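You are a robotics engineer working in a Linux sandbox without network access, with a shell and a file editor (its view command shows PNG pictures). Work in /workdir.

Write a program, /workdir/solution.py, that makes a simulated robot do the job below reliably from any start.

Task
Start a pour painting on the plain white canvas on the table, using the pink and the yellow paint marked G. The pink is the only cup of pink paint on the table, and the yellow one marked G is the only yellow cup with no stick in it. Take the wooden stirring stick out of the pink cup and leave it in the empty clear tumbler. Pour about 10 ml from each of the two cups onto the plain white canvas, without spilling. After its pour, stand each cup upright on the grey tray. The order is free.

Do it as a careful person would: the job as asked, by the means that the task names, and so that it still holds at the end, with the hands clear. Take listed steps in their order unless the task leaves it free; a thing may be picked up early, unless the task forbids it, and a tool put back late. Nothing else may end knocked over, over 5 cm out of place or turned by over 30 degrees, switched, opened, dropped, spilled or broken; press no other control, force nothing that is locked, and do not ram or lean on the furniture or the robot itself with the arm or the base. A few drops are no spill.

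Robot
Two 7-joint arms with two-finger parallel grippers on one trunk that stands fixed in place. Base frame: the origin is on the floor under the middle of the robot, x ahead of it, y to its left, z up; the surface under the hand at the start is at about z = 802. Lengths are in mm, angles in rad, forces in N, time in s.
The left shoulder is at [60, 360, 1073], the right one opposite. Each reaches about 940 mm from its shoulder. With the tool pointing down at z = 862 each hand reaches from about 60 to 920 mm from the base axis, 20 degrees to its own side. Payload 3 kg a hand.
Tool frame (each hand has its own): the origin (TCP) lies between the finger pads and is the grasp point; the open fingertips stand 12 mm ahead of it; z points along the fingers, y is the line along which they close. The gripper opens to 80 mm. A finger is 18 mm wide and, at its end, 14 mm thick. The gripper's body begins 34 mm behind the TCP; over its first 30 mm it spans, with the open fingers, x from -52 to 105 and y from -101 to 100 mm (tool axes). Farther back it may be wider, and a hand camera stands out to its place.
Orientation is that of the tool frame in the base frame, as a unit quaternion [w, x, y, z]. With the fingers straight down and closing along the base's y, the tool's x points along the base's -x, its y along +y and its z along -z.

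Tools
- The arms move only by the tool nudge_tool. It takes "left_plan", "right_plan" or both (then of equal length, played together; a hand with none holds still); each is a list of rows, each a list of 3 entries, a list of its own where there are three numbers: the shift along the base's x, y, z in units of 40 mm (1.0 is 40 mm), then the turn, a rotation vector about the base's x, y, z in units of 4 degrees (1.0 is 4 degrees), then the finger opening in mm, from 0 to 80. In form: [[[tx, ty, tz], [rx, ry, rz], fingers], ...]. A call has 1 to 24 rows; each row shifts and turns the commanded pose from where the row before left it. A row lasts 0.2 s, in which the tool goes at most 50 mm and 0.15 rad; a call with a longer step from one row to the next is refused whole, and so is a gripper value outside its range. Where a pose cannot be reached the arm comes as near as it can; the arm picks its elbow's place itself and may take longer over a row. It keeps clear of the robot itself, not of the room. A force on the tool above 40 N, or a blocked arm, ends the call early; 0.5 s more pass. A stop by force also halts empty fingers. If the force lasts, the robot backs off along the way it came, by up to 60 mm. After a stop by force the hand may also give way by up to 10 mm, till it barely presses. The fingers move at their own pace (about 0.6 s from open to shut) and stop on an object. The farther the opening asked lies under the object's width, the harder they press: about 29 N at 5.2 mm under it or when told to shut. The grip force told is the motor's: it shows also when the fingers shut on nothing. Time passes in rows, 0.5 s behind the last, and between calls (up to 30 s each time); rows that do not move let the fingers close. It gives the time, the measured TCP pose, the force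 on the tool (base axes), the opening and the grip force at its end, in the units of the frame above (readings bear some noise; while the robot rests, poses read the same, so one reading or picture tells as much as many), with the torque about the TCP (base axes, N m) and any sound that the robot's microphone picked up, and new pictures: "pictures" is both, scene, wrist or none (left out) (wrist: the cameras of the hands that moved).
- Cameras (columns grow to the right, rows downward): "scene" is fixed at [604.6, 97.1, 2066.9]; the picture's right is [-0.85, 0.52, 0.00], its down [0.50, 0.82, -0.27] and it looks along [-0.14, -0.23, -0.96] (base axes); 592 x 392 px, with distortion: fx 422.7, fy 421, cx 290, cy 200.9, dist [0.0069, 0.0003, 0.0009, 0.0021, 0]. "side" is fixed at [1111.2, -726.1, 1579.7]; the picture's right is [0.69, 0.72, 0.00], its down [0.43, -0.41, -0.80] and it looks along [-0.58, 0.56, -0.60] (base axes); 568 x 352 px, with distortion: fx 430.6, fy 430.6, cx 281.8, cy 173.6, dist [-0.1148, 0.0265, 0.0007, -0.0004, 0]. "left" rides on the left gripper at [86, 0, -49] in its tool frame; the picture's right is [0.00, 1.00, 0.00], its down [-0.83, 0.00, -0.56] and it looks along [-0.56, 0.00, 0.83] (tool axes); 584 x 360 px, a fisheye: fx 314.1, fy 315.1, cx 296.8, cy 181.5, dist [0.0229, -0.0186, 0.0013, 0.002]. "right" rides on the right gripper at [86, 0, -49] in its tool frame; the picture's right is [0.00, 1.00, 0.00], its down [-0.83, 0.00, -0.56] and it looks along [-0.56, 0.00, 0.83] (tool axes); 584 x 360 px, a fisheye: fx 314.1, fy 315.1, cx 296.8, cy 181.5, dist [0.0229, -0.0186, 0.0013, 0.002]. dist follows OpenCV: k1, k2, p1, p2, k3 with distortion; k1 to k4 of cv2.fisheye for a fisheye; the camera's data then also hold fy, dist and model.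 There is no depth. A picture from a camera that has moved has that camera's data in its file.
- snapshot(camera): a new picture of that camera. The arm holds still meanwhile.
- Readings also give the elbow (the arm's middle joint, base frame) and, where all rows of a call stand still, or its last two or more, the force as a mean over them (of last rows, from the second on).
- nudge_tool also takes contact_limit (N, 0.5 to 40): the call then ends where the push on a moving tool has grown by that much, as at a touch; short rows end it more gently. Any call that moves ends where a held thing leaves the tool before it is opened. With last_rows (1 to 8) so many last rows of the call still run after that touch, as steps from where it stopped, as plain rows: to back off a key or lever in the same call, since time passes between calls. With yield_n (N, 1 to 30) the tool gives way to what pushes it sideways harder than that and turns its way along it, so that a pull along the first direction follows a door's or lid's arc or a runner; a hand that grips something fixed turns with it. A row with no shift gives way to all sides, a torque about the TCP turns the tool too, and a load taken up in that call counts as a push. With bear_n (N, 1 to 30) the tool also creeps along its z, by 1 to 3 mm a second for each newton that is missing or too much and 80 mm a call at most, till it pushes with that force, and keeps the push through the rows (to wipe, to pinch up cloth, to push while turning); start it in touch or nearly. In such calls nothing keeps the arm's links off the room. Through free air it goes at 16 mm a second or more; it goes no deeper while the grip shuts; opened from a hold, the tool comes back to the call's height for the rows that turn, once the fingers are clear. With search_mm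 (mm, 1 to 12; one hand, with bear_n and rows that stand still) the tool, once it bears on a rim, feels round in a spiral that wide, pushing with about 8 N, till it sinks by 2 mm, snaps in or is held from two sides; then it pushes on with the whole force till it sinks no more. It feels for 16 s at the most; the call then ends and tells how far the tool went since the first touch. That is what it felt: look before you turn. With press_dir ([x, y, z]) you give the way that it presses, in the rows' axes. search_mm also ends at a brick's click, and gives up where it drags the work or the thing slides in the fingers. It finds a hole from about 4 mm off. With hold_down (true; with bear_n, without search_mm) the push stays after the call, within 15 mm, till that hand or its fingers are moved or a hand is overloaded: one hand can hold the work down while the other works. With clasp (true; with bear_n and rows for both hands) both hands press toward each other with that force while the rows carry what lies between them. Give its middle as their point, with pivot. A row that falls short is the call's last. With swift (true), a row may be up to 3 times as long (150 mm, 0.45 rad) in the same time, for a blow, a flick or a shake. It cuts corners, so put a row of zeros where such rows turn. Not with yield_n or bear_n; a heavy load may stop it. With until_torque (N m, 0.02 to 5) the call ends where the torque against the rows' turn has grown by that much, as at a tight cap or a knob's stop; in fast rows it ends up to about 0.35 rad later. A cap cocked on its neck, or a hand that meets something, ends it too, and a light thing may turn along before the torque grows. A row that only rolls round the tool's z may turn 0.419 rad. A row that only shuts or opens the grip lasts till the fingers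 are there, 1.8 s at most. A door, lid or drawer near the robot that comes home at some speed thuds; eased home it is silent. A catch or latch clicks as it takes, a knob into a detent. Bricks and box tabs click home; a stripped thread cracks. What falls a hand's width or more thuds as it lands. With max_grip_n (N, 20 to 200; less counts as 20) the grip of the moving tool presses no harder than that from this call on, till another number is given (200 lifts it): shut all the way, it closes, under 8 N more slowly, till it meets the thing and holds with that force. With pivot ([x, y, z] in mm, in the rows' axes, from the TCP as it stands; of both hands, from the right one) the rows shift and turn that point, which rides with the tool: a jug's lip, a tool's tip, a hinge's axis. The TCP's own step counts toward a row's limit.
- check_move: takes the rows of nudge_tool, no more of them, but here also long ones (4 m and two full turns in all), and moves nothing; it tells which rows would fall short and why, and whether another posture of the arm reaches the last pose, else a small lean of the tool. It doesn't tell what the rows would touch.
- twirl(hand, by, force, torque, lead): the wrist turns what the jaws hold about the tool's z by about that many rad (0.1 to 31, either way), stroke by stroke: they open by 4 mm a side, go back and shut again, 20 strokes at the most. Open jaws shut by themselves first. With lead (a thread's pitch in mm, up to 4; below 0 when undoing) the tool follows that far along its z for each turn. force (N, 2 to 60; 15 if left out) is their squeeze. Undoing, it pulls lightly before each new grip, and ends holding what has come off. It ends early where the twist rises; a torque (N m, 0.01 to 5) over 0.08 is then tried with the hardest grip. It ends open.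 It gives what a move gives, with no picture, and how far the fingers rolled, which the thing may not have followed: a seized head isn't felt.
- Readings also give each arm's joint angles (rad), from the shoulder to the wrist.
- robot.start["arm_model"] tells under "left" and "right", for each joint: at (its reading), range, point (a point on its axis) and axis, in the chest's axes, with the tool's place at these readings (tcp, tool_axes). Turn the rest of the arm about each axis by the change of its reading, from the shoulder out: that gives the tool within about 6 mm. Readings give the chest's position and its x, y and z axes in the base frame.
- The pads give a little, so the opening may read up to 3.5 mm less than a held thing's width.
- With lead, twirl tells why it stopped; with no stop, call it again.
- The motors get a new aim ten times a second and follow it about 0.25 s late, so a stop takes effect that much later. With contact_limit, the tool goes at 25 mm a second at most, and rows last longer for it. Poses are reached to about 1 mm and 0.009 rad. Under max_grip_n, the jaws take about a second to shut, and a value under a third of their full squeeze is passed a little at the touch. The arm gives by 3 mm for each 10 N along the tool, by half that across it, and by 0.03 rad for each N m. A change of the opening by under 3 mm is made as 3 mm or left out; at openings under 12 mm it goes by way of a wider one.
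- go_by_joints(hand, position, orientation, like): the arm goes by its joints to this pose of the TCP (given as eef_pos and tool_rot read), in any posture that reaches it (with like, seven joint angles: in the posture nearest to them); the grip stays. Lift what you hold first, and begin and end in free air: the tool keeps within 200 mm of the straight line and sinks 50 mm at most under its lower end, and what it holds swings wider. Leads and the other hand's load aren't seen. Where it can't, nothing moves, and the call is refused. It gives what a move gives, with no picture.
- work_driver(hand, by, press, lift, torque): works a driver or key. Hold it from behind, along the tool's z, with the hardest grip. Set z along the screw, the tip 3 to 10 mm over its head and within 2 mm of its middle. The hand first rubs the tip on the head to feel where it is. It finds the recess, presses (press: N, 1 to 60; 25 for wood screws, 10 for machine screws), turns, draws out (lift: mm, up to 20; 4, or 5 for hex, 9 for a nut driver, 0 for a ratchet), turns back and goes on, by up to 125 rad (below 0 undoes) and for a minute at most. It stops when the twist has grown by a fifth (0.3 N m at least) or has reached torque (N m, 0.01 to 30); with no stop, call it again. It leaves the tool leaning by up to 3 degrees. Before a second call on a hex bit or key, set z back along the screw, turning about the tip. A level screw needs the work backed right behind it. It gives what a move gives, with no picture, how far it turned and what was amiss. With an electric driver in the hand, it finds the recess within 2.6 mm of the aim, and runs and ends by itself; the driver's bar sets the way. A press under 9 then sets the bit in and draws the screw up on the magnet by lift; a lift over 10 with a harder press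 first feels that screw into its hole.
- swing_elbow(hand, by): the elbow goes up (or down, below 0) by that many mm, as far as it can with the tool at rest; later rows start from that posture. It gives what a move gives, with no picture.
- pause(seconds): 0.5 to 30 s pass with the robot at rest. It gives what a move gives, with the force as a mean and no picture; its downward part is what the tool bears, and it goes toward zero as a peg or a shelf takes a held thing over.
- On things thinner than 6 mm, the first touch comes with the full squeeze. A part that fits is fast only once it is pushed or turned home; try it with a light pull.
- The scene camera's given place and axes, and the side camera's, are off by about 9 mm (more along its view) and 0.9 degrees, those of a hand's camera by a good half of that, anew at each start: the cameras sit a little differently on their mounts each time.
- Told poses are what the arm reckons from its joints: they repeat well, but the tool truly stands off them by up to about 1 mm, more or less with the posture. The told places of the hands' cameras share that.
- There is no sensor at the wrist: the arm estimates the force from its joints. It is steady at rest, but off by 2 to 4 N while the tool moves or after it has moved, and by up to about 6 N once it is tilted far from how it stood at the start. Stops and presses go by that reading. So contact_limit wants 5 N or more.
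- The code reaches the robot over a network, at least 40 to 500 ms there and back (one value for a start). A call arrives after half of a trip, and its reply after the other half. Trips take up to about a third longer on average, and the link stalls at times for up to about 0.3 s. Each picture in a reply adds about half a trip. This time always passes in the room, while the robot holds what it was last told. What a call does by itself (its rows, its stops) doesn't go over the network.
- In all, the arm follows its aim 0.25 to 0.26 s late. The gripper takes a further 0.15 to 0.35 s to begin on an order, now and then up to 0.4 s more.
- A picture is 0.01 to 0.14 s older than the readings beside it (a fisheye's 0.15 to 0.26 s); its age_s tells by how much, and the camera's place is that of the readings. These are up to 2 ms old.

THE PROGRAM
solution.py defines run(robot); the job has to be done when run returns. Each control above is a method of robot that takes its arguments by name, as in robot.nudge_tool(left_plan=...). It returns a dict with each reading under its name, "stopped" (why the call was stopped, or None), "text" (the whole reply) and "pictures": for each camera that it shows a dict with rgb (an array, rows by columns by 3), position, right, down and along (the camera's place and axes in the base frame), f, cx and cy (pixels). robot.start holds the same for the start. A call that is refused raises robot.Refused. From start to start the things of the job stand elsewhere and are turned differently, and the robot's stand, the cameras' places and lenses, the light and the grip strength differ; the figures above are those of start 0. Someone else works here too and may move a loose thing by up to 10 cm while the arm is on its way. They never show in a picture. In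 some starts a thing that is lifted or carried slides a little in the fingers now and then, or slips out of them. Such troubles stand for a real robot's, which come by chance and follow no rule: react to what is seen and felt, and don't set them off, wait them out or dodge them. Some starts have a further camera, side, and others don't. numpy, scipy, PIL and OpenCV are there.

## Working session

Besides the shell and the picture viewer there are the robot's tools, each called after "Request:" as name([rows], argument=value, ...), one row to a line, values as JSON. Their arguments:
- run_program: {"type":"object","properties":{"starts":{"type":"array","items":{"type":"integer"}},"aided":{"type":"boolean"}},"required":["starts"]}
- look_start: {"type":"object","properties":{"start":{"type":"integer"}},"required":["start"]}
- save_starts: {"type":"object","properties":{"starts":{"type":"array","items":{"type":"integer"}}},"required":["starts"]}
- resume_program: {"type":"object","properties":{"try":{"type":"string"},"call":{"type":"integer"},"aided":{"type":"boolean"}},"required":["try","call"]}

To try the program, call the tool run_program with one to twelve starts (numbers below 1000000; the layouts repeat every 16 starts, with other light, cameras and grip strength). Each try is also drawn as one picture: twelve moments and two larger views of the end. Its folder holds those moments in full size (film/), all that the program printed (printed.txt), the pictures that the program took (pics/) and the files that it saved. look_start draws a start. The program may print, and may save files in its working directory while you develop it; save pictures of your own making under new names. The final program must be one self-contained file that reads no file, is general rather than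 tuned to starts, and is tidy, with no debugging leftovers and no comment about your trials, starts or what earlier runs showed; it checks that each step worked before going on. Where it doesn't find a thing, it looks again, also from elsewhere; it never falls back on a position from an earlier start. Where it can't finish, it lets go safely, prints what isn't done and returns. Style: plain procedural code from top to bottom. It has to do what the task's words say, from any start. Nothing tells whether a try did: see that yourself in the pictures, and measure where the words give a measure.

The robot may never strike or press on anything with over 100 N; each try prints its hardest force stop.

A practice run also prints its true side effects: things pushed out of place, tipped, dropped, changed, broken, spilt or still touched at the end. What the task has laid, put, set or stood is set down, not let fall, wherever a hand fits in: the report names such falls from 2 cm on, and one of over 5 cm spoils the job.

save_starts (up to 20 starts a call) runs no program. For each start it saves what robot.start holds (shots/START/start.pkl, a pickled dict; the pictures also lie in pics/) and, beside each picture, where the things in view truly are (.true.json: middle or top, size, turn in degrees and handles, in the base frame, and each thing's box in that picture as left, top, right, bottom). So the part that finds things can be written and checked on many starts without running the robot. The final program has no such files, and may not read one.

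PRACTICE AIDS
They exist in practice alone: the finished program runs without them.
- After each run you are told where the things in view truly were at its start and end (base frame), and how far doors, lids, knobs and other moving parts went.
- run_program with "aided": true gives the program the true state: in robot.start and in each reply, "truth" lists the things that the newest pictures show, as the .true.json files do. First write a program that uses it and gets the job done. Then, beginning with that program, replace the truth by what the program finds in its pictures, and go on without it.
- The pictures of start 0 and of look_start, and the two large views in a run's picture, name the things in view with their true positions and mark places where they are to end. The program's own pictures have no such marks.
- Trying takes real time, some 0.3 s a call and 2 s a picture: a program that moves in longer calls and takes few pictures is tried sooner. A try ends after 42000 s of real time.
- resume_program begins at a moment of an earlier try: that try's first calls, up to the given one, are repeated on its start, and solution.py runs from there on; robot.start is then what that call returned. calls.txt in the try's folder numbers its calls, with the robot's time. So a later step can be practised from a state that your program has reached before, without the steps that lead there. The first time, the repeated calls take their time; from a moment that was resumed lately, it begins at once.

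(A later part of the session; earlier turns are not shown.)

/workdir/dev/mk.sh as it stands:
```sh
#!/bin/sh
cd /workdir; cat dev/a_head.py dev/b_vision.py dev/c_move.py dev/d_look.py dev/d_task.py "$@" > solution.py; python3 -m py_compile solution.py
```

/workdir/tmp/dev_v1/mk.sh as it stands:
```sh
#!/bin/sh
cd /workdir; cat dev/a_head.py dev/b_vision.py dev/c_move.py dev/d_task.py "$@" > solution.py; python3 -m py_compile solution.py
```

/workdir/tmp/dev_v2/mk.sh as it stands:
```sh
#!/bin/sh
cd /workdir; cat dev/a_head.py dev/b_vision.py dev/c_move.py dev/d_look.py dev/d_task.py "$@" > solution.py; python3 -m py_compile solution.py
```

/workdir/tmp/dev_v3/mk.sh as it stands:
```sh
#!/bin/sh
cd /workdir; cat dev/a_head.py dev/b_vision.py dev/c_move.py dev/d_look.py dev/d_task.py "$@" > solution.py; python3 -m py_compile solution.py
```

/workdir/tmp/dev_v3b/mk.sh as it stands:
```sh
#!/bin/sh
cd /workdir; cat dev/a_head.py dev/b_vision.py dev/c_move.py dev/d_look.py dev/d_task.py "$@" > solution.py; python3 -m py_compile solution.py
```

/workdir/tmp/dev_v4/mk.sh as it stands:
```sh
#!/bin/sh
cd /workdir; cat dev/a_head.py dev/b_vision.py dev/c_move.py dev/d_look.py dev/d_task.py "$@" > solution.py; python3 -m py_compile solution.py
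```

```bash
cd /workdir && sh dev/mk.sh && md5sum solution.py tmp/solution_v5.py
```

```text
b33a3cafdc2c219606d812c9d237c6ce  solution.py
b33a3cafdc2c219606d812c9d237c6ce  tmp/solution_v5.py
```

```bash
cd /workdir && cat dev/a_head.py dev/b_vision.py
```

```text
"""Start a pour painting: stick into the tumbler, 10 ml of pink and of yellow onto the canvas, cups onto the tray."""
import math

import cv2
import numpy as np
from scipy.ndimage import maximum_filter, uniform_filter1d, white_tophat
from scipy.optimize import least_squares
from scipy.spatial.transform import Rotation

# Sizes of the things (mm). Heights count from the table; rims and floors are given by their radii.
TABLE = 801.0
CUP = {"rim": 31.9, "height": 69.5, "floor": 19.0}
TUMBLER = {"rim": 46.1, "height": 70.0}
CANVAS = {"size": (254.0, 203.0), "height": 74.5, "corner": 4.0}
TRAY = {"size": (380.0, 300.0), "height": 21.0, "corner": 35.0}
TRAY_FLOOR = 4.0
STICK_LENGTH, STICK_WIDTH = 112.0, 9.5

# The robot.
SIDE = {"left": 1.0, "right": -1.0}
CAMERA_IN_TOOL = np.array([86.0, 0.0, -49.0])
FINGERS_DOWN = np.diag([-1.0, 1.0, -1.0])
UP = np.array([0.0, 0.0, 1.0])
WRIST_BACK, WRIST_ASIDE = 207.0, 88.0
WRIST_NEAREST, WRIST_FARTHEST = 240.0, 704.0
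OPEN, SHUT = 80.0, 0.0
CARRY = TABLE + 200.0

# The pour. Angles are in degrees.
COLOURS = ("pink", "yellow")
GRASP_HEIGHT = 55.0         # of the fingers on a cup
GRASP_SWING = -30.0         # lets the hand's camera look into the cup and keeps it off the canvas in the pour
PORTION = 10.0              # ml
PORTION_AREA = 5400.0       # mm2 of canvas that a portion covers once it has spread
STICK_HOLD = 11.0           # of the fingers from the stick's bare end
STICK_TRACE = 0.17          # a cup whose rim shows more has a stick in it


# ---------------------------------------------------------------- geometry

def unit(v):
    v = np.asarray(v, float)
    return v / np.maximum(np.linalg.norm(v, axis=-1, keepdims=True), 1e-9)


def level(angle):
    """Level unit vector(s) at an angle (degrees) from the base's x."""
    a = np.radians(angle)
    return np.stack([np.cos(a), np.sin(a), np.zeros_like(a)], -1)


def angle_of(v):
    return math.degrees(math.atan2(v[1], v[0]))


def apart(a, b):
    return math.hypot(a[0] - b[0], a[1] - b[1])


def turn(degrees):
    return Rotation.from_rotvec(np.asarray(degrees, float), degrees=True).as_matrix()


def turn_of(matrix):
    return Rotation.from_matrix(matrix).as_rotvec(degrees=True)


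def tool_axes(heading, swing):
    """The hand faces `heading` with its camera behind; the fingers are swung forward from straight down."""
    return turn([0, 0, heading]) @ turn([0, -swing, 0]) @ FINGERS_DOWN


def grid(centre, half, z, step):
    """Points of a level patch; rows go along x, columns along y."""
    hx, hy = np.broadcast_to(half, 2)
    xs, ys = np.meshgrid(centre[0] + np.arange(-hx, hx + step / 2, step),
                         centre[1] + np.arange(-hy, hy + step / 2, step), indexing="ij")
    return np.stack([xs, ys, np.full(xs.shape, float(z))], -1)


# ---------------------------------------------------------------- cameras

def make_view(picture, hand, mount, holding=False):
    """A hand camera's picture, with its told place corrected by `mount` (shift and turn in its own axes)."""
    u, _, vt = np.linalg.svd(np.array([picture["right"], picture["down"], picture["along"]], float).T)
    axes = u @ vt
    return {"picture": picture, "hand": hand, "holding": holding, "rgb": np.asarray(picture["rgb"], np.float32),
            "squint": mount[:2] / 105 + np.radians([mount[4], -mount[3]]),
            "origin": np.asarray(picture["position"], float) + axes @ mount[:3], "axes": axes @ turn(mount[3:])}


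def project(view, points):
    """Columns and rows at which base frame points show."""
    picture = view["picture"]
    x, y, z = np.moveaxis((points - view["origin"]) @ view["axes"], -1, 0)
    k = list(picture.get("dist", [])) + [0.0] * 5
    if picture.get("model") == "fisheye":
        r = np.maximum(np.hypot(x, y), 1e-9)
        t = np.arctan2(r, z)
        q = t * t
        scale = t * (1 + q * (k[0] + q * (k[1] + q * (k[2] + q * k[3])))) / r
        u, v = x * scale, y * scale
    else:
        x, y = x / np.maximum(z, 1e-3), y / np.maximum(z, 1e-3)
        q = np.minimum(x * x + y * y, 2.0)
        scale = 1 + q * (k[0] + q * (k[1] + q * k[4]))
        u = x * scale + 2 * k[2] * x * y + k[3] * (q + 2 * x * x)
        v = y * scale + 2 * k[3] * x * y + k[2] * (q + 2 * y * y)
    return ((picture["cx"] + picture["f"] * u).astype(np.float32),
            (picture["cy"] + picture.get("fy", picture["f"]) * v).astype(np.float32))


def sample(view, points):
    """Colours at a 2-D array of points, and which of them are in the picture and clear of the fingers."""
    u, v = project(view, points)
    picture = view["picture"]
    rows, columns = view["rgb"].shape[:2]
    across = np.abs((u - picture["cx"]) / picture["f"] + view["squint"][0])
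    down = (v - picture["cy"]) / picture["f"] + view["squint"][1]
    fingers = (across < 0.27 + down) & (down > 0.08 if view["holding"] else (down > 0.28) & (across > 0.33))
    seen = (u > 2) & (u < columns - 3) & (v > 2) & (v < rows - 3) & ~fingers
    colours = cv2.remap(view["rgb"], u, v, cv2.INTER_CUBIC, borderMode=cv2.BORDER_REPLICATE)
    return np.clip(colours, 0, 255), seen


def landmarks(view):
    """Rays (camera axes) and descriptors of the distinct spots on the table."""
    step = 1.25
    patch = grid((640, 0), (440, 680), TABLE + 20, step)
    colours, seen = sample(view, patch)
    grey = (0.4 * colours[..., 0] + 0.6 * colours[..., 2]).astype(np.uint8)
    sift = cv2.SIFT_create(1200, contrastThreshold=0.02, enable_precise_upscale=True)
    spots = sift.detect(grey, cv2.erode(seen.astype(np.uint8), np.ones((13, 13), np.uint8)))
    spots = list({spot.pt: spot for spot in spots if spot.size < 14}.values())
    if not spots:
        return np.zeros((0, 3)), None
    for spot in spots:
        spot.angle = 0
    spots, descriptors = sift.compute(grey, spots)
    places = patch[0, 0] + step * np.array([[spot.pt[1], spot.pt[0], 0] for spot in spots])
    return unit(places - view["origin"]) @ view["axes"], descriptors


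def crossing(origin_a, ray_a, origin_b, ray_b):
    """For pairs of rays: the height at which they meet, the gap between them, the sine of their angle."""
    normal = np.cross(ray_a, ray_b)
    sine = np.maximum(np.linalg.norm(normal, axis=-1), 1e-6)
    normal = normal / sine[:, None]
    base = origin_b - origin_a
    distance = np.sum(np.cross(base, ray_b) * normal, -1) / sine
    return origin_a[..., 2] + ray_a[:, 2] * distance, np.sum(base * normal, -1), sine


def calibrate(views):
    """How each hand camera sits on its mount, from spots seen in several views; None if they are too few."""
    marks = [landmarks(view) for view in views]
    origins = np.array([view["origin"] for view in views])
    axes = np.array([view["axes"] for view in views])
    owner = np.array([list(SIDE).index(view["hand"]) for view in views])
    matcher = cv2.BFMatcher(cv2.NORM_L2, crossCheck=True)
    pairs = [(a, b, *marks[a][0][m.queryIdx], *marks[b][0][m.trainIdx])
             for a in range(len(views)) for b in range(a) if len(marks[a][0]) and len(marks[b][0])
             for m in matcher.match(marks[a][1], marks[b][1]) if m.distance < 200]
    pairs = np.array(pairs).reshape(-1, 8)

    def meet(x):
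        own = x[:12].reshape(2, 6)[owner] + x[12:].reshape(-1, 6)
        at = origins + np.einsum("nij,nj->ni", axes, own[:, :3])
        frame = axes @ turn(own[:, 3:])
        a, b = pairs[:, 0].astype(int), pairs[:, 1].astype(int)
        return crossing(at[a], np.einsum("nij,nj->ni", frame[a], pairs[:, 2:5]),
                        at[b], np.einsum("nij,nj->ni", frame[b], pairs[:, 5:8]))

    def misfit(x, scale, on_table):
        height, gap, sine = meet(x)
        errors = np.r_[gap, 0.5 * ((height - TABLE - 0.6) * sine)[on_table]] / scale
        return np.r_[np.sign(errors) * np.sqrt(np.log1p(errors ** 2)), x / spread]

    # Unknowns: the two mounts, then the small error of the arm's pose in each view.
    spread = np.array([4, 4, 5, 0.5, 0.5, 0.5] * 2 + [0.3, 0.3, 0.3, 0.03, 0.03, 0.03] * len(views))
    x = np.zeros(len(spread))
    height, gap, sine = meet(x)
    pairs = pairs[(np.abs(gap) < 35) & (np.abs(height - TABLE - 30) * sine < 55)]
    on_table = np.zeros(len(pairs), bool)
    for scale in (6.0, 2.0, 0.7):
        x = least_squares(misfit, x, x_scale=spread, args=(scale, on_table), max_nfev=25).x
        height, gap, sine = meet(x)
        on_table = (np.abs(height - TABLE) < 7) & (np.abs(gap) < 2)
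    if np.sum(np.abs(gap) < 1.0) < 100:
        return None
    return dict(zip(SIDE, x[:12].reshape(2, 6)))


# ---------------------------------------------------------------- finding things

def paint_mask(colours, colour, least=0.5):
    hue, saturation, value = cv2.split(cv2.cvtColor(colours / np.float32(255), cv2.COLOR_RGB2HSV))
    low, high = {"pink": (305, 358), "yellow": (49, 95), "any": (-1, 361)}[colour]
    return (hue > low) & (hue < high) & (saturation > least) & (value > 0.2)


def warmth(colours):
    """High for wood and yellow paint, low for the cups, the dark table and pink paint."""
    return (colours[..., 1] - colours[..., 2]) / (colours.sum(-1) + 30)


def edge_field(views, patch, channel):
    """Over a level patch: the direction in which it gets brighter, averaged over the views, and where it is seen."""
    total, count = np.zeros(patch.shape[:2] + (2,), np.float32), np.zeros(patch.shape[:2], np.float32)
    for view in views:
        colours, seen = sample(view, patch)
        seen = cv2.erode(seen.astype(np.uint8), np.ones((5, 5), np.uint8))
        light = cv2.GaussianBlur(np.log(colours[..., channel] + 40), (0, 0), 0.7)
        slope = np.stack(np.gradient(light), -1)
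        total += slope / (np.linalg.norm(slope, axis=-1, keepdims=True) + 0.012) * seen[..., None]
        count += seen
    return total / np.maximum(count, 1)[..., None], count > 0


def outline_score(field, outline, brighter):
    """How well an outline (in cells, with the direction in which it gets brighter) fits at each cell."""
    half = int(np.abs(outline).max()) + 2
    kernel = np.zeros((2 * half + 1, 2 * half + 1, field.shape[2]), np.float32)
    cell = np.floor(outline).astype(int)
    for corner in ((0, 0), (0, 1), (1, 0), (1, 1)):
        share = np.prod(1 - np.abs(outline - cell - corner), axis=1, keepdims=True)
        np.add.at(kernel, tuple((cell + corner + half).T), share * brighter / len(outline))
    return sum(cv2.filter2D(field[..., i], -1, kernel[..., i], borderType=cv2.BORDER_CONSTANT)
               for i in range(field.shape[2]))


def find_rims(views, vessel, centre, half, step):
    """Bright rims of upright vessels of one size, best first, as (score, middle of the rim)."""
    patch = grid(centre, half, TABLE + vessel["height"], step)
    field, _ = edge_field(views, patch, 2)
    out = level(np.arange(0, 360, 1.5))[:, :2]
    width = 0.7 + 0.8 * step
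    score = outline_score(field, np.r_[out * (vessel["rim"] - width), out * (vessel["rim"] + width)] / step,
                          np.r_[out, -out])
    peaks = np.argwhere((score == maximum_filter(score, int(60 / step))) & (score > 0.22))
    return sorted(((float(score[i, j]), patch[i, j]) for i, j in peaks), key=lambda rim: -rim[0])


def views_of(views, rim):
    """The views that show most of a rim, the steepest first."""
    ring = (rim + 35 * level(np.arange(0, 360, 30.0)))[None]
    whole = [view for view in views if sample(view, ring)[1].mean() > 0.8]
    return sorted(whole, key=lambda view: apart(view["origin"], rim) / (view["origin"][2] - rim[2]))


def paint_share(views, rim, colour):
    """How much of a vessel's floor is covered with paint of a colour."""
    floor = grid(rim, 12, TABLE + 15, 2)
    return max((paint_mask(sample(view, floor)[0], colour, 0.3).mean() for view in views), default=0.0)


def holds_stick(view, rim):
    """Whether the stick's painted end shows at the bottom of a tumbler."""
    floor = grid(rim, 34, TABLE + 10, 1)
    inside = np.linalg.norm((floor - rim)[..., :2], axis=-1) < 34
    return np.sum(paint_mask(sample(view, floor)[0], "pink", 0.35) & inside) > 20


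def stick_trace(views, rim):
    """How plainly a stick crosses a cup's rim: the deepest narrow gap in the rim's white."""
    rings = rim + (CUP["rim"] + np.arange(-1.5, 1.6, 0.75))[:, None, None] * level(np.arange(0, 360, 2.0))
    gaps = []
    for view in views:
        colours, seen = sample(view, rings)
        dark = uniform_filter1d(-np.log(colours[..., 2].max(0) + 20), 3, mode="wrap")
        gaps.append(white_tophat(dark, 17, mode="wrap") * seen.all(0))
    return float(uniform_filter1d(np.mean(gaps, axis=0), 3, mode="wrap").max())


def find_cups(views, colour, centre, half, step):
    """Rims of the cups with paint of a colour, the plainest first; of yellow ones only those that show no stick."""
    cups = []
    for score, rim in find_rims(views, CUP, centre, half, step):
        above = views_of(views, rim)[:3]
        if paint_share(above, rim, colour) > 0.3:
            trace = stick_trace(above[:2], rim) if colour == "yellow" else 0.0
            if trace < STICK_TRACE:
                cups.append((score - 3 * trace, rim))
    return [rim for _, rim in sorted(cups, key=lambda cup: -cup[0])]


def find_tumblers(views, centre, half, step):
    """Rims of the tumblers through whose floor the table shows, the plainest first."""
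    tumblers = []
    for score, rim in find_rims(views, TUMBLER, centre, half, step):
        above = views_of(views, rim)[:2]
        if above and score > 0.45:
            ring = (rim + 56 * level(np.arange(0, 360, 10.0)))[None]
            around = np.concatenate([sample(view, ring)[0][0] for view in above])
            inside = np.concatenate([sample(view, grid(rim, 16, TABLE, 4))[0].reshape(-1, 3) for view in above])
            unlike = np.abs(np.log((inside[:, None] + 20) / (around + 20))).max(-1).min(-1)
            if np.percentile(unlike, 35) < 0.15:
                tumblers.append(rim)
    return tumblers


def find_slab(views, slab, centre, half, headings, plain=True):
    """The best fitting light rectangle of a given size with an even inside, as (score, middle, heading)."""
    step = 2.5
    length, width = slab["size"]
    patch = grid(centre, np.add(half, 0.5 * math.hypot(length, width)), TABLE + slab["height"], step)
    field, seen = edge_field(views, patch, 0)
    busy = np.clip(np.linalg.norm(field, axis=-1) - 0.3, 0, None)
    if plain:
        looks = [sample(view, patch) for view in views]
        painted = sum(paint_mask(colours, "any") & ok for colours, ok in looks)
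        busy += painted / np.maximum(sum(ok for _, ok in looks), 1)
    allowed = np.all(np.abs(patch[..., :2] - np.asarray(centre)[:2]) <= half, axis=-1)
    outline, inward = [], []
    for axis, (across, along) in enumerate(((length, width), (width, length))):
        for sign in (-1, 1):
            for s in np.arange(slab["corner"] - along / 2, along / 2 - slab["corner"], step):
                outline.append(np.roll([sign * across / 2, s], axis))
                inward.append(np.roll([-sign, 0.0], axis))
    inner = grid((0, 0), (length / 2 - slab["corner"] - 8, width / 2 - slab["corner"] - 8), 0, 5).reshape(-1, 3)
    best = (-1.0, None, 0.0)
    for heading in headings:
        spin = turn([0, 0, heading])[:2, :2].T
        cells = np.array(outline) @ spin / step
        shown = outline_score(seen[..., None].astype(np.float32), cells, 1.0)
        score = outline_score(field, cells, np.array(inward) @ spin) / np.maximum(shown, 0.6)
        score -= 1.5 * outline_score(busy[..., None], inner[:, :2] @ spin / step, 1.0)
        score[~allowed] = -1.0
        at = np.unravel_index(np.argmax(score), score.shape)
        if score[at] > best[0]:
            best = (float(score[at]), patch[at], float(heading))
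    return best


def stick_score(view, tips, downs, blur):
    """How well sticks, given by their bare ends and the directions away from those, fit the view."""
    sides = unit(np.cross(downs, UP))
    along = np.r_[np.tile(np.arange(6.0, 66.0, 5.0), 2), np.zeros(3)]
    across = np.r_[np.repeat([-STICK_WIDTH / 2, STICK_WIDTH / 2], 12), -1.5, 0.0, 1.5]
    weight = np.r_[np.full(24, 0.75 / 24), np.full(3, 0.25 / 3)]
    edge = tips[:, None] + along[:, None] * downs[:, None] + across[:, None] * sides[:, None]
    inward = np.where(along[:, None] > 0, -np.sign(across)[:, None] * sides[:, None], downs[:, None])
    inside, seen = sample(view, edge + blur * inward)
    outside, _ = sample(view, edge - blur * inward)
    contrast = np.clip(warmth(inside), -0.02, None) - np.clip(warmth(outside), -0.06, None)
    return (np.tanh(contrast / 0.08) * seen * (warmth(inside) > -0.02)) @ weight


def variations(spin, count, spread):
    """Changes of an angle and of a level place, in all combinations."""
    shifts = np.linspace(-spread, spread, 9)
    return np.stack(np.meshgrid(np.linspace(-spin, spin, count), shifts, shifts), -1).reshape(-1, 3)


def find_leaning_stick(view, rim):
    """The stick that stands on a cup's floor and leans on its rim, as (bare end, direction to its foot)."""
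    def sticks(guesses):
        rest = rim + (CUP["rim"] - 5.0) * level(guesses[:, 0])
        foot = np.c_[rim[:2] + guesses[:, 1:], np.full(len(guesses), TABLE + 5.0)]
        down = unit(foot - rest)
        return foot - STICK_LENGTH * down, down

    best = np.zeros(3)
    for spin, count, spread, blur in ((180, 121, CUP["floor"], 2.5), (4, 9, 7.0, 1.8), (1, 9, 2.0, 1.5)):
        guesses = best + variations(spin, count, spread)
        guesses = guesses[np.hypot(guesses[:, 1], guesses[:, 2]) < CUP["floor"] + 3]
        scores = stick_score(view, *sticks(guesses), blur)
        best = guesses[np.argmax(scores)]
    tips, downs = sticks(best[None])
    return tips[0], downs[0]


def find_lying_stick(view, centre, half):
    """The stick with a pink end that lies on the table, as (score, bare end, direction to the pink end)."""
    def sticks(guesses):
        down = level(guesses[:, 0])
        return np.c_[guesses[:, 1:], np.full(len(guesses), TABLE + 2.0)] - (STICK_LENGTH - 12) * down, down

    patch = grid(centre, half, TABLE + 2, 1)
    colours, seen = sample(view, patch)
    _, _, stats, middles = cv2.connectedComponentsWithStats((paint_mask(colours, "pink", 0.4) & seen).astype(np.uint8))
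    found = (0.0, None, None)
    for column, row in middles[(stats[:, cv2.CC_STAT_AREA] > 100) & (stats[:, cv2.CC_STAT_AREA] < 700)]:
        best = np.r_[0.0, patch[round(row), round(column), :2]]
        for spin, count, spread, blur in ((180, 181, 6.0, 2.5), (2, 9, 4.0, 1.8), (0.5, 5, 1.0, 1.5)):
            guesses = best + variations(spin, count, spread)
            scores = stick_score(view, *sticks(guesses), blur)
            best = guesses[np.argmax(scores)]
        if scores.max() > found[0]:
            tips, downs = sticks(best[None])
            found = (float(scores.max()), tips[0], downs[0])
    return found


def held_slant(view, pose):
    """The angle from the fingers toward the camera at which the held stick's painted end shows, or None."""
    slants = np.arange(-40.0, 52.0, 0.5)
    arc = (STICK_LENGTH - STICK_HOLD) * level(slants)[:, [1, 2, 0]]
    colours, _ = sample(view, pose[0] + np.array([arc + [0, y, 0] for y in (-2, 0, 2)]) @ pose[1].T)
    painted = uniform_filter1d(paint_mask(colours, "pink", 0.35).mean(0), 5) > 0.5
    return float(slants[painted].max()) if painted.any() else None


def puddle_area(view, spot, colour):
    """The area (mm2) of the round puddle at a spot. Its near edge may be out of view, its far one behind the stream."""
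    step = 0.5
    plan = grid((0, 0), 70, 0, step)
    colours, seen = sample(view, spot + plan @ turn([0, 0, angle_of(spot - view["origin"])]).T)
    paint = (paint_mask(colours, colour, 0.4) & seen).astype(np.uint8)
    paint = cv2.morphologyEx(paint, cv2.MORPH_OPEN, np.ones((5, 5)))
    outlines = [o[:, 0] for o in cv2.findContours(paint, cv2.RETR_EXTERNAL, cv2.CHAIN_APPROX_NONE)[0]
                if cv2.pointPolygonTest(o, (70 / step, 70 / step), True) > -20 / step]
    if not outlines:
        return 0.0
    columns, rows = max(outlines, key=cv2.contourArea).T
    edge = plan[rows, columns, :2]
    near = edge[np.abs(edge[:, 0]) < 25]
    if not len(near):
        return 0.0
    one, other = near[np.argmin(near[:, 1])], near[np.argmax(near[:, 1])]
    circle = np.r_[(one + other) / 2, (other[1] - one[1]) / 2]
    edge = edge[cv2.erode(seen.astype(np.uint8), np.ones((9, 9)))[rows, columns] > 0]
    if circle[2] > 15 and len(edge) > 40:
        for scale in (3.0, 0.7):
            circle = least_squares(lambda c: np.linalg.norm(edge - c[:2], axis=1) - c[2], circle,
                                   loss="cauchy", f_scale=scale).x
    return math.pi * circle[2] ** 2
```

```bash
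cd /workdir && cat dev/c_move.py dev/d_look.py
```

```text
# ---------------------------------------------------------------- moving

def shoulder(hand):
    return np.array([60.0, 360.0 * SIDE[hand], 1073.0])


def bearing(hand, point):
    return angle_of(point - shoulder(hand))


def wrist_of(hand, pose):
    """About where the wrist is at a pose, from the shoulder."""
    place, fingers = pose[0], pose[1][:, 2]
    outward = level(bearing(hand, place))
    return place - WRIST_BACK * fingers - WRIST_ASIDE * unit(outward - (outward @ fingers) * fingers) - shoulder(hand)


def pose_of(job, hand):
    w, x, y, z = job["reading"][hand + "_tool_rot"]
    return np.array(job["reading"][hand + "_eef_pos"], float), Rotation.from_quat([x, y, z, w]).as_matrix()


def pose_numbers(hand, pose):
    """Place, tilt (two numbers) and heading of a pose; the heading counts the way round that the wrist can turn."""
    place, axes = pose
    _, _, z, w = Rotation.from_matrix(axes @ FINGERS_DOWN).as_quat()
    least = bearing(hand, place) - 135
    heading = (math.degrees(2 * math.atan2(z, w)) - least) % 360 + least
    return np.r_[place, turn_of(turn([0, 0, -heading]) @ axes @ FINGERS_DOWN)[:2], heading]


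def leg(hand, start, goal, step, spin, ramp=3):
    """Poses, one a row, from start to goal at no more than step mm and spin degrees a row, eased at both ends."""
    a, b = pose_numbers(hand, start), pose_numbers(hand, goal)
    count = math.ceil(max(np.linalg.norm(b[:3] - a[:3]) / step, np.linalg.norm(b[3:] - a[3:]) / spin, 0.5)) + ramp - 1
    pace = np.minimum(ramp, np.minimum(np.arange(count) + 1, count - np.arange(count)))
    between = a + np.outer(np.cumsum(pace) / pace.sum(), b - a)
    return [(n[:3], turn([0, 0, n[5]]) @ turn([n[3], n[4], 0]) @ FINGERS_DOWN) for n in between]


def rows_to(job, hand, goals, step=45.0, spin=8.0, ramp=3):
    poses = [pose_of(job, hand)]
    for goal in goals:
        poses += leg(hand, poses[-1], goal, step, spin, ramp)
    return [[((b[0] - a[0]) / 40).tolist(), (turn_of(b[1] @ a[1].T) / 4).tolist(), job["grip"][hand]]
            for a, b in zip(poses, poses[1:])]


def still(job, hand, count):
    return [[[0.0, 0.0, 0.0], [0.0, 0.0, 0.0], job["grip"][hand]]] * count


def play(job, plans, **options):
    """Runs rows for one hand or both; tells whether they ran to their end."""
    count = max(len(rows) for rows in plans.values())
    plans = {hand + "_plan": rows + still(job, hand, count - len(rows)) for hand, rows in plans.items()}
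    size = math.ceil(count / math.ceil(count / 24))
    for first in range(0, count, size):
        part = {name: rows[first:first + size] for name, rows in plans.items()}
        job["reading"] = job["robot"].nudge_tool(**part, **options)
        if job["reading"]["stopped"]:
            return False
    return True


def move(job, hand, goals, step=45.0, spin=8.0, **options):
    """Takes a hand through poses; tells whether it arrived."""
    for goal in goals:
        if not play(job, {hand: rows_to(job, hand, [goal], step, spin)}, **options):
            return False
    place, axes = pose_of(job, hand)
    return np.linalg.norm(place - goals[-1][0]) < 5 and np.linalg.norm(turn_of(axes @ goals[-1][1].T)) < 3


def over(pose, z):
    return np.array([pose[0][0], pose[0][1], z]), pose[1]


def rise(job, hand, z=CARRY):
    here = pose_of(job, hand)
    return here[0][2] > z - 5 or move(job, hand, [over(here, z)], step=30)


def rise_to_turn(job, hand):
    """Near its shoulder a hand can turn freely only higher up."""
    return rise(job, hand, CARRY + 100 * (apart(pose_of(job, hand)[0], shoulder(hand)) < 300))


def can_reach(job, hand, goals):
    rows = rows_to(job, hand, goals, step=150, spin=25, ramp=1)
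    return "would fall short" not in job["robot"].check_move(**{hand + "_plan": rows[:24]})["text"]


def set_grip(job, hand, opening):
    """Opens the fingers, or shuts them gently; gives their opening."""
    job["grip"][hand] = opening
    play(job, {hand: still(job, hand, 3)}, max_grip_n=20)
    return job["reading"][hand + "_grip_width"]


def holds(job, hand, least=1.0):
    return job["grip"][hand] == SHUT and job["reading"][hand + "_grip_width"] > least


def open_if_empty(job, hand):
    """Lets fingers that hold nothing open during the next move."""
    if not holds(job, hand):
        job["grip"][hand] = OPEN


def take_view(job, hand):
    play(job, {hand: still(job, hand, 1)})
    picture = job["robot"].snapshot(camera=hand)["pictures"][hand]
    return make_view(picture, hand, job["mounts"][hand], holds(job, hand, 30))


def looking_down(hand, point, height):
    """The pose in which the hand's camera looks straight down at a point from a height over the table."""
    axes = tool_axes(np.clip(bearing(hand, point), -60, 60), -34)
    return np.array([point[0], point[1], TABLE + height]) - axes @ CAMERA_IN_TOOL, axes


def clearance(job, pose, but):
    """The gap between the open hand at a pose and the vessels on the table, other than the one named."""
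    body = [(x, y, z) for x in (-52, -25, 0, 35) for y in range(-100, 101, 20) for z in (-34, -65, -100, -135)]
    camera = [(105, y, z) for y in (-25, 0, 25) for z in (-34, -70)]
    fingers = [(x, side * y, z) for x in (-9, 9) for side in (-1, 1) for y, z in ((54, 12), (60, -12), (78, -30))]
    points = pose[0] + np.array(body + camera + fingers, float) @ pose[1].T
    things = job["clutter"] + [(rim, 52 if name == "tumbler" else 34, 85 if name == "tumbler" else 76)
                               for name, rim in job["rims"].items() if name != but]
    gaps = [np.maximum(np.linalg.norm((points - rim)[:, :2], axis=1) - radius, points[:, 2] - TABLE - height).min()
            for rim, radius, height in things]
    return min(gaps, default=100.0)


def choose(job, hand, poses, but):
    """Of several poses, one that the hand can come down to, clear of other things and with little turning."""
    here = pose_numbers(hand, pose_of(job, hand))

    def cost(pose):
        turning = np.linalg.norm((pose_numbers(hand, pose) - here)[3:])
        cramp = max(WRIST_NEAREST - np.linalg.norm(wrist_of(hand, pose)), 0.0)
        return turning / 30 + cramp / 3 - min(clearance(job, pose, but), 30)

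    for pose in sorted(poses, key=cost)[:25]:
        if clearance(job, pose, but) > -5 and can_reach(job, hand, [over(pose, CARRY), over(pose, pose[0][2] - 8)]):
            return pose
    return None


# ---------------------------------------------------------------- looking round

# Places to look from, as (place, heading, swing) of the left hand.
SURVEY = [((700, 200, 1160), -30, -8), ((640, 330, 1100), -85, -15), ((600, 330, 1120), 50, -30),
          ((580, 520, 1150), 10, -30), ((470, 340, 1160), 0, -34)]
SECOND_SURVEY = [((640, 420, 1170), 25, -15), ((620, 170, 1180), 0, -20), ((420, 520, 1150), 30, -34),
                 ((430, 220, 1150), -20, -40), ((470, 340, 1160), 0, -34)]
WATCH = ((600, 370, 1190), -90, 10)
WHOLE_TABLE = ((520, 0), (380, 720))


def side_pose(hand, place, heading, swing):
    """A pose given for the left hand, mirrored for the right."""
    return np.array(place, float) * [1, SIDE[hand], 1], tool_axes(heading * SIDE[hand], swing)


def survey(job, stations):
    """Views of the table from the hands that are free."""
    hands = [hand for hand in SIDE if not holds(job, hand, 30)]
    views = []
    for hand in hands:
        rise_to_turn(job, hand)
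    for station in stations if hands else []:
        play(job, {hand: rows_to(job, hand, [side_pose(hand, *station)]) + still(job, hand, 3) for hand in hands})
        views += [make_view(job["robot"].snapshot(camera=hand)["pictures"][hand], hand, job["mounts"][hand])
                  for hand in hands]
    return views


def park(job, hand):
    """Takes a hand out of the way, to where its camera overlooks the canvas and the tray."""
    station = side_pose(hand, *WATCH)
    if not holds(job, hand) and np.linalg.norm(pose_of(job, hand)[0] - station[0]) > 20:
        rise_to_turn(job, hand)
        move(job, hand, [station])


def find_vessels(views, name, centre, half, step):
    if name == "tumbler":
        return find_tumblers(views, centre, half, step)
    return find_cups(views, name, centre, half, step)


def look_round(job):
    """Calibrates the hand cameras and finds the things of the job; gives the names of those it missed."""
    pictures = job["robot"].start["pictures"]
    views = [make_view(pictures[hand], hand, np.zeros(6)) for hand in SIDE if hand in pictures]
    for stations in (SURVEY, SECOND_SURVEY):
        views += survey(job, stations)
        mounts = calibrate([make_view(view["picture"], view["hand"], np.zeros(6)) for view in views])
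        job["mounts"] = mounts or job["mounts"]
        views = [make_view(view["picture"], view["hand"], job["mounts"][view["hand"]]) for view in views]
        for name in ("pink", "yellow", "tumbler"):
            rims = find_vessels(views, name, *WHOLE_TABLE, 1.5)
            if rims:
                job["rims"][name] = rims[0]
        for name, slab, centre in (("canvas", CANVAS, (750, 0)), ("tray", TRAY, (450, 0))):
            score, middle, heading = find_slab(views, slab, centre, (270, 480), range(0, 180, 3), name == "canvas")
            if score > 0.35:
                job[name] = find_slab(views, slab, middle, 10, heading + np.arange(-2, 3), name == "canvas")[1:]
        missed = [name for name in ("pink", "yellow", "tumbler", "canvas", "tray")
                  if name not in job["rims"] and name not in job]
        if mounts and not missed:
            break
    for vessel, shapes in ((CUP, ((36, 74), (46, 104))), (TUMBLER, ((52, 78),))):
        for _, rim in find_rims(views, vessel, *WHOLE_TABLE, 1.5):
            if all(apart(rim, known) > 50 for known in job["rims"].values()):
                job["clutter"] += [(rim, radius, height) for radius, height in shapes]
    return missed


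def spot_vessel(job, view, name):
    """Notes where a vessel stands, from a close view of where it stood; tells whether the view shows it."""
    rims = find_vessels([view], name, job["rims"][name], 180, 0.75)
    if rims:
        job["rims"][name] = rims[0]
    return bool(rims)


def tumbler_stays(job, view):
    """Whether a view from close by, which may show only part of the tumbler, has its rim where it was."""
    rim = job["rims"]["tumbler"]
    found = find_rims([view], TUMBLER, rim, 80, 0.75)
    return bool(found) and apart(rim, found[0][1]) < 8


def look_at(job, hand, name):
    """A view of a vessel from straight above it, wherever it stands by now; None if it can't be found."""
    def from_above():
        for height in (280, 430, 280, 280, 280):
            aim = job["rims"][name]
            past_stick = 60 * holds(job, hand) * level(bearing(hand, aim) + 90)
            move(job, hand, [looking_down(hand, aim + past_stick, height)])
            view = take_view(job, hand)
            found = spot_vessel(job, view, name)
            if found and height == 280 and apart(aim, job["rims"][name]) < 25:
                return view
            if not found and height > 280:
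                return None
        return None

    rise_to_turn(job, hand)
    open_if_empty(job, hand)
    view = from_above()
    if view is None:
        for rim in find_vessels(survey(job, SECOND_SURVEY), name, *WHOLE_TABLE, 1.5)[:3]:
            job["rims"][name] = rim
            view = from_above()
            if view is not None:
                break
    return view


def spot_slab(job, name, slab):
    """Notes where the canvas or the tray lies by now; tells whether it was found."""
    middle, heading = job[name]
    views = []
    for hand in SIDE:
        park(job, hand)
        views.append(take_view(job, hand))
    stays = find_slab(views, slab, middle, 4, [heading], False)[0]
    score, middle, heading = find_slab(views, slab, middle, 120, heading + np.arange(-44, 45, 2), False)
    if score > max(stays + 0.1, 0.3):
        job[name] = middle, heading
    return max(score, stays) > 0.2
```

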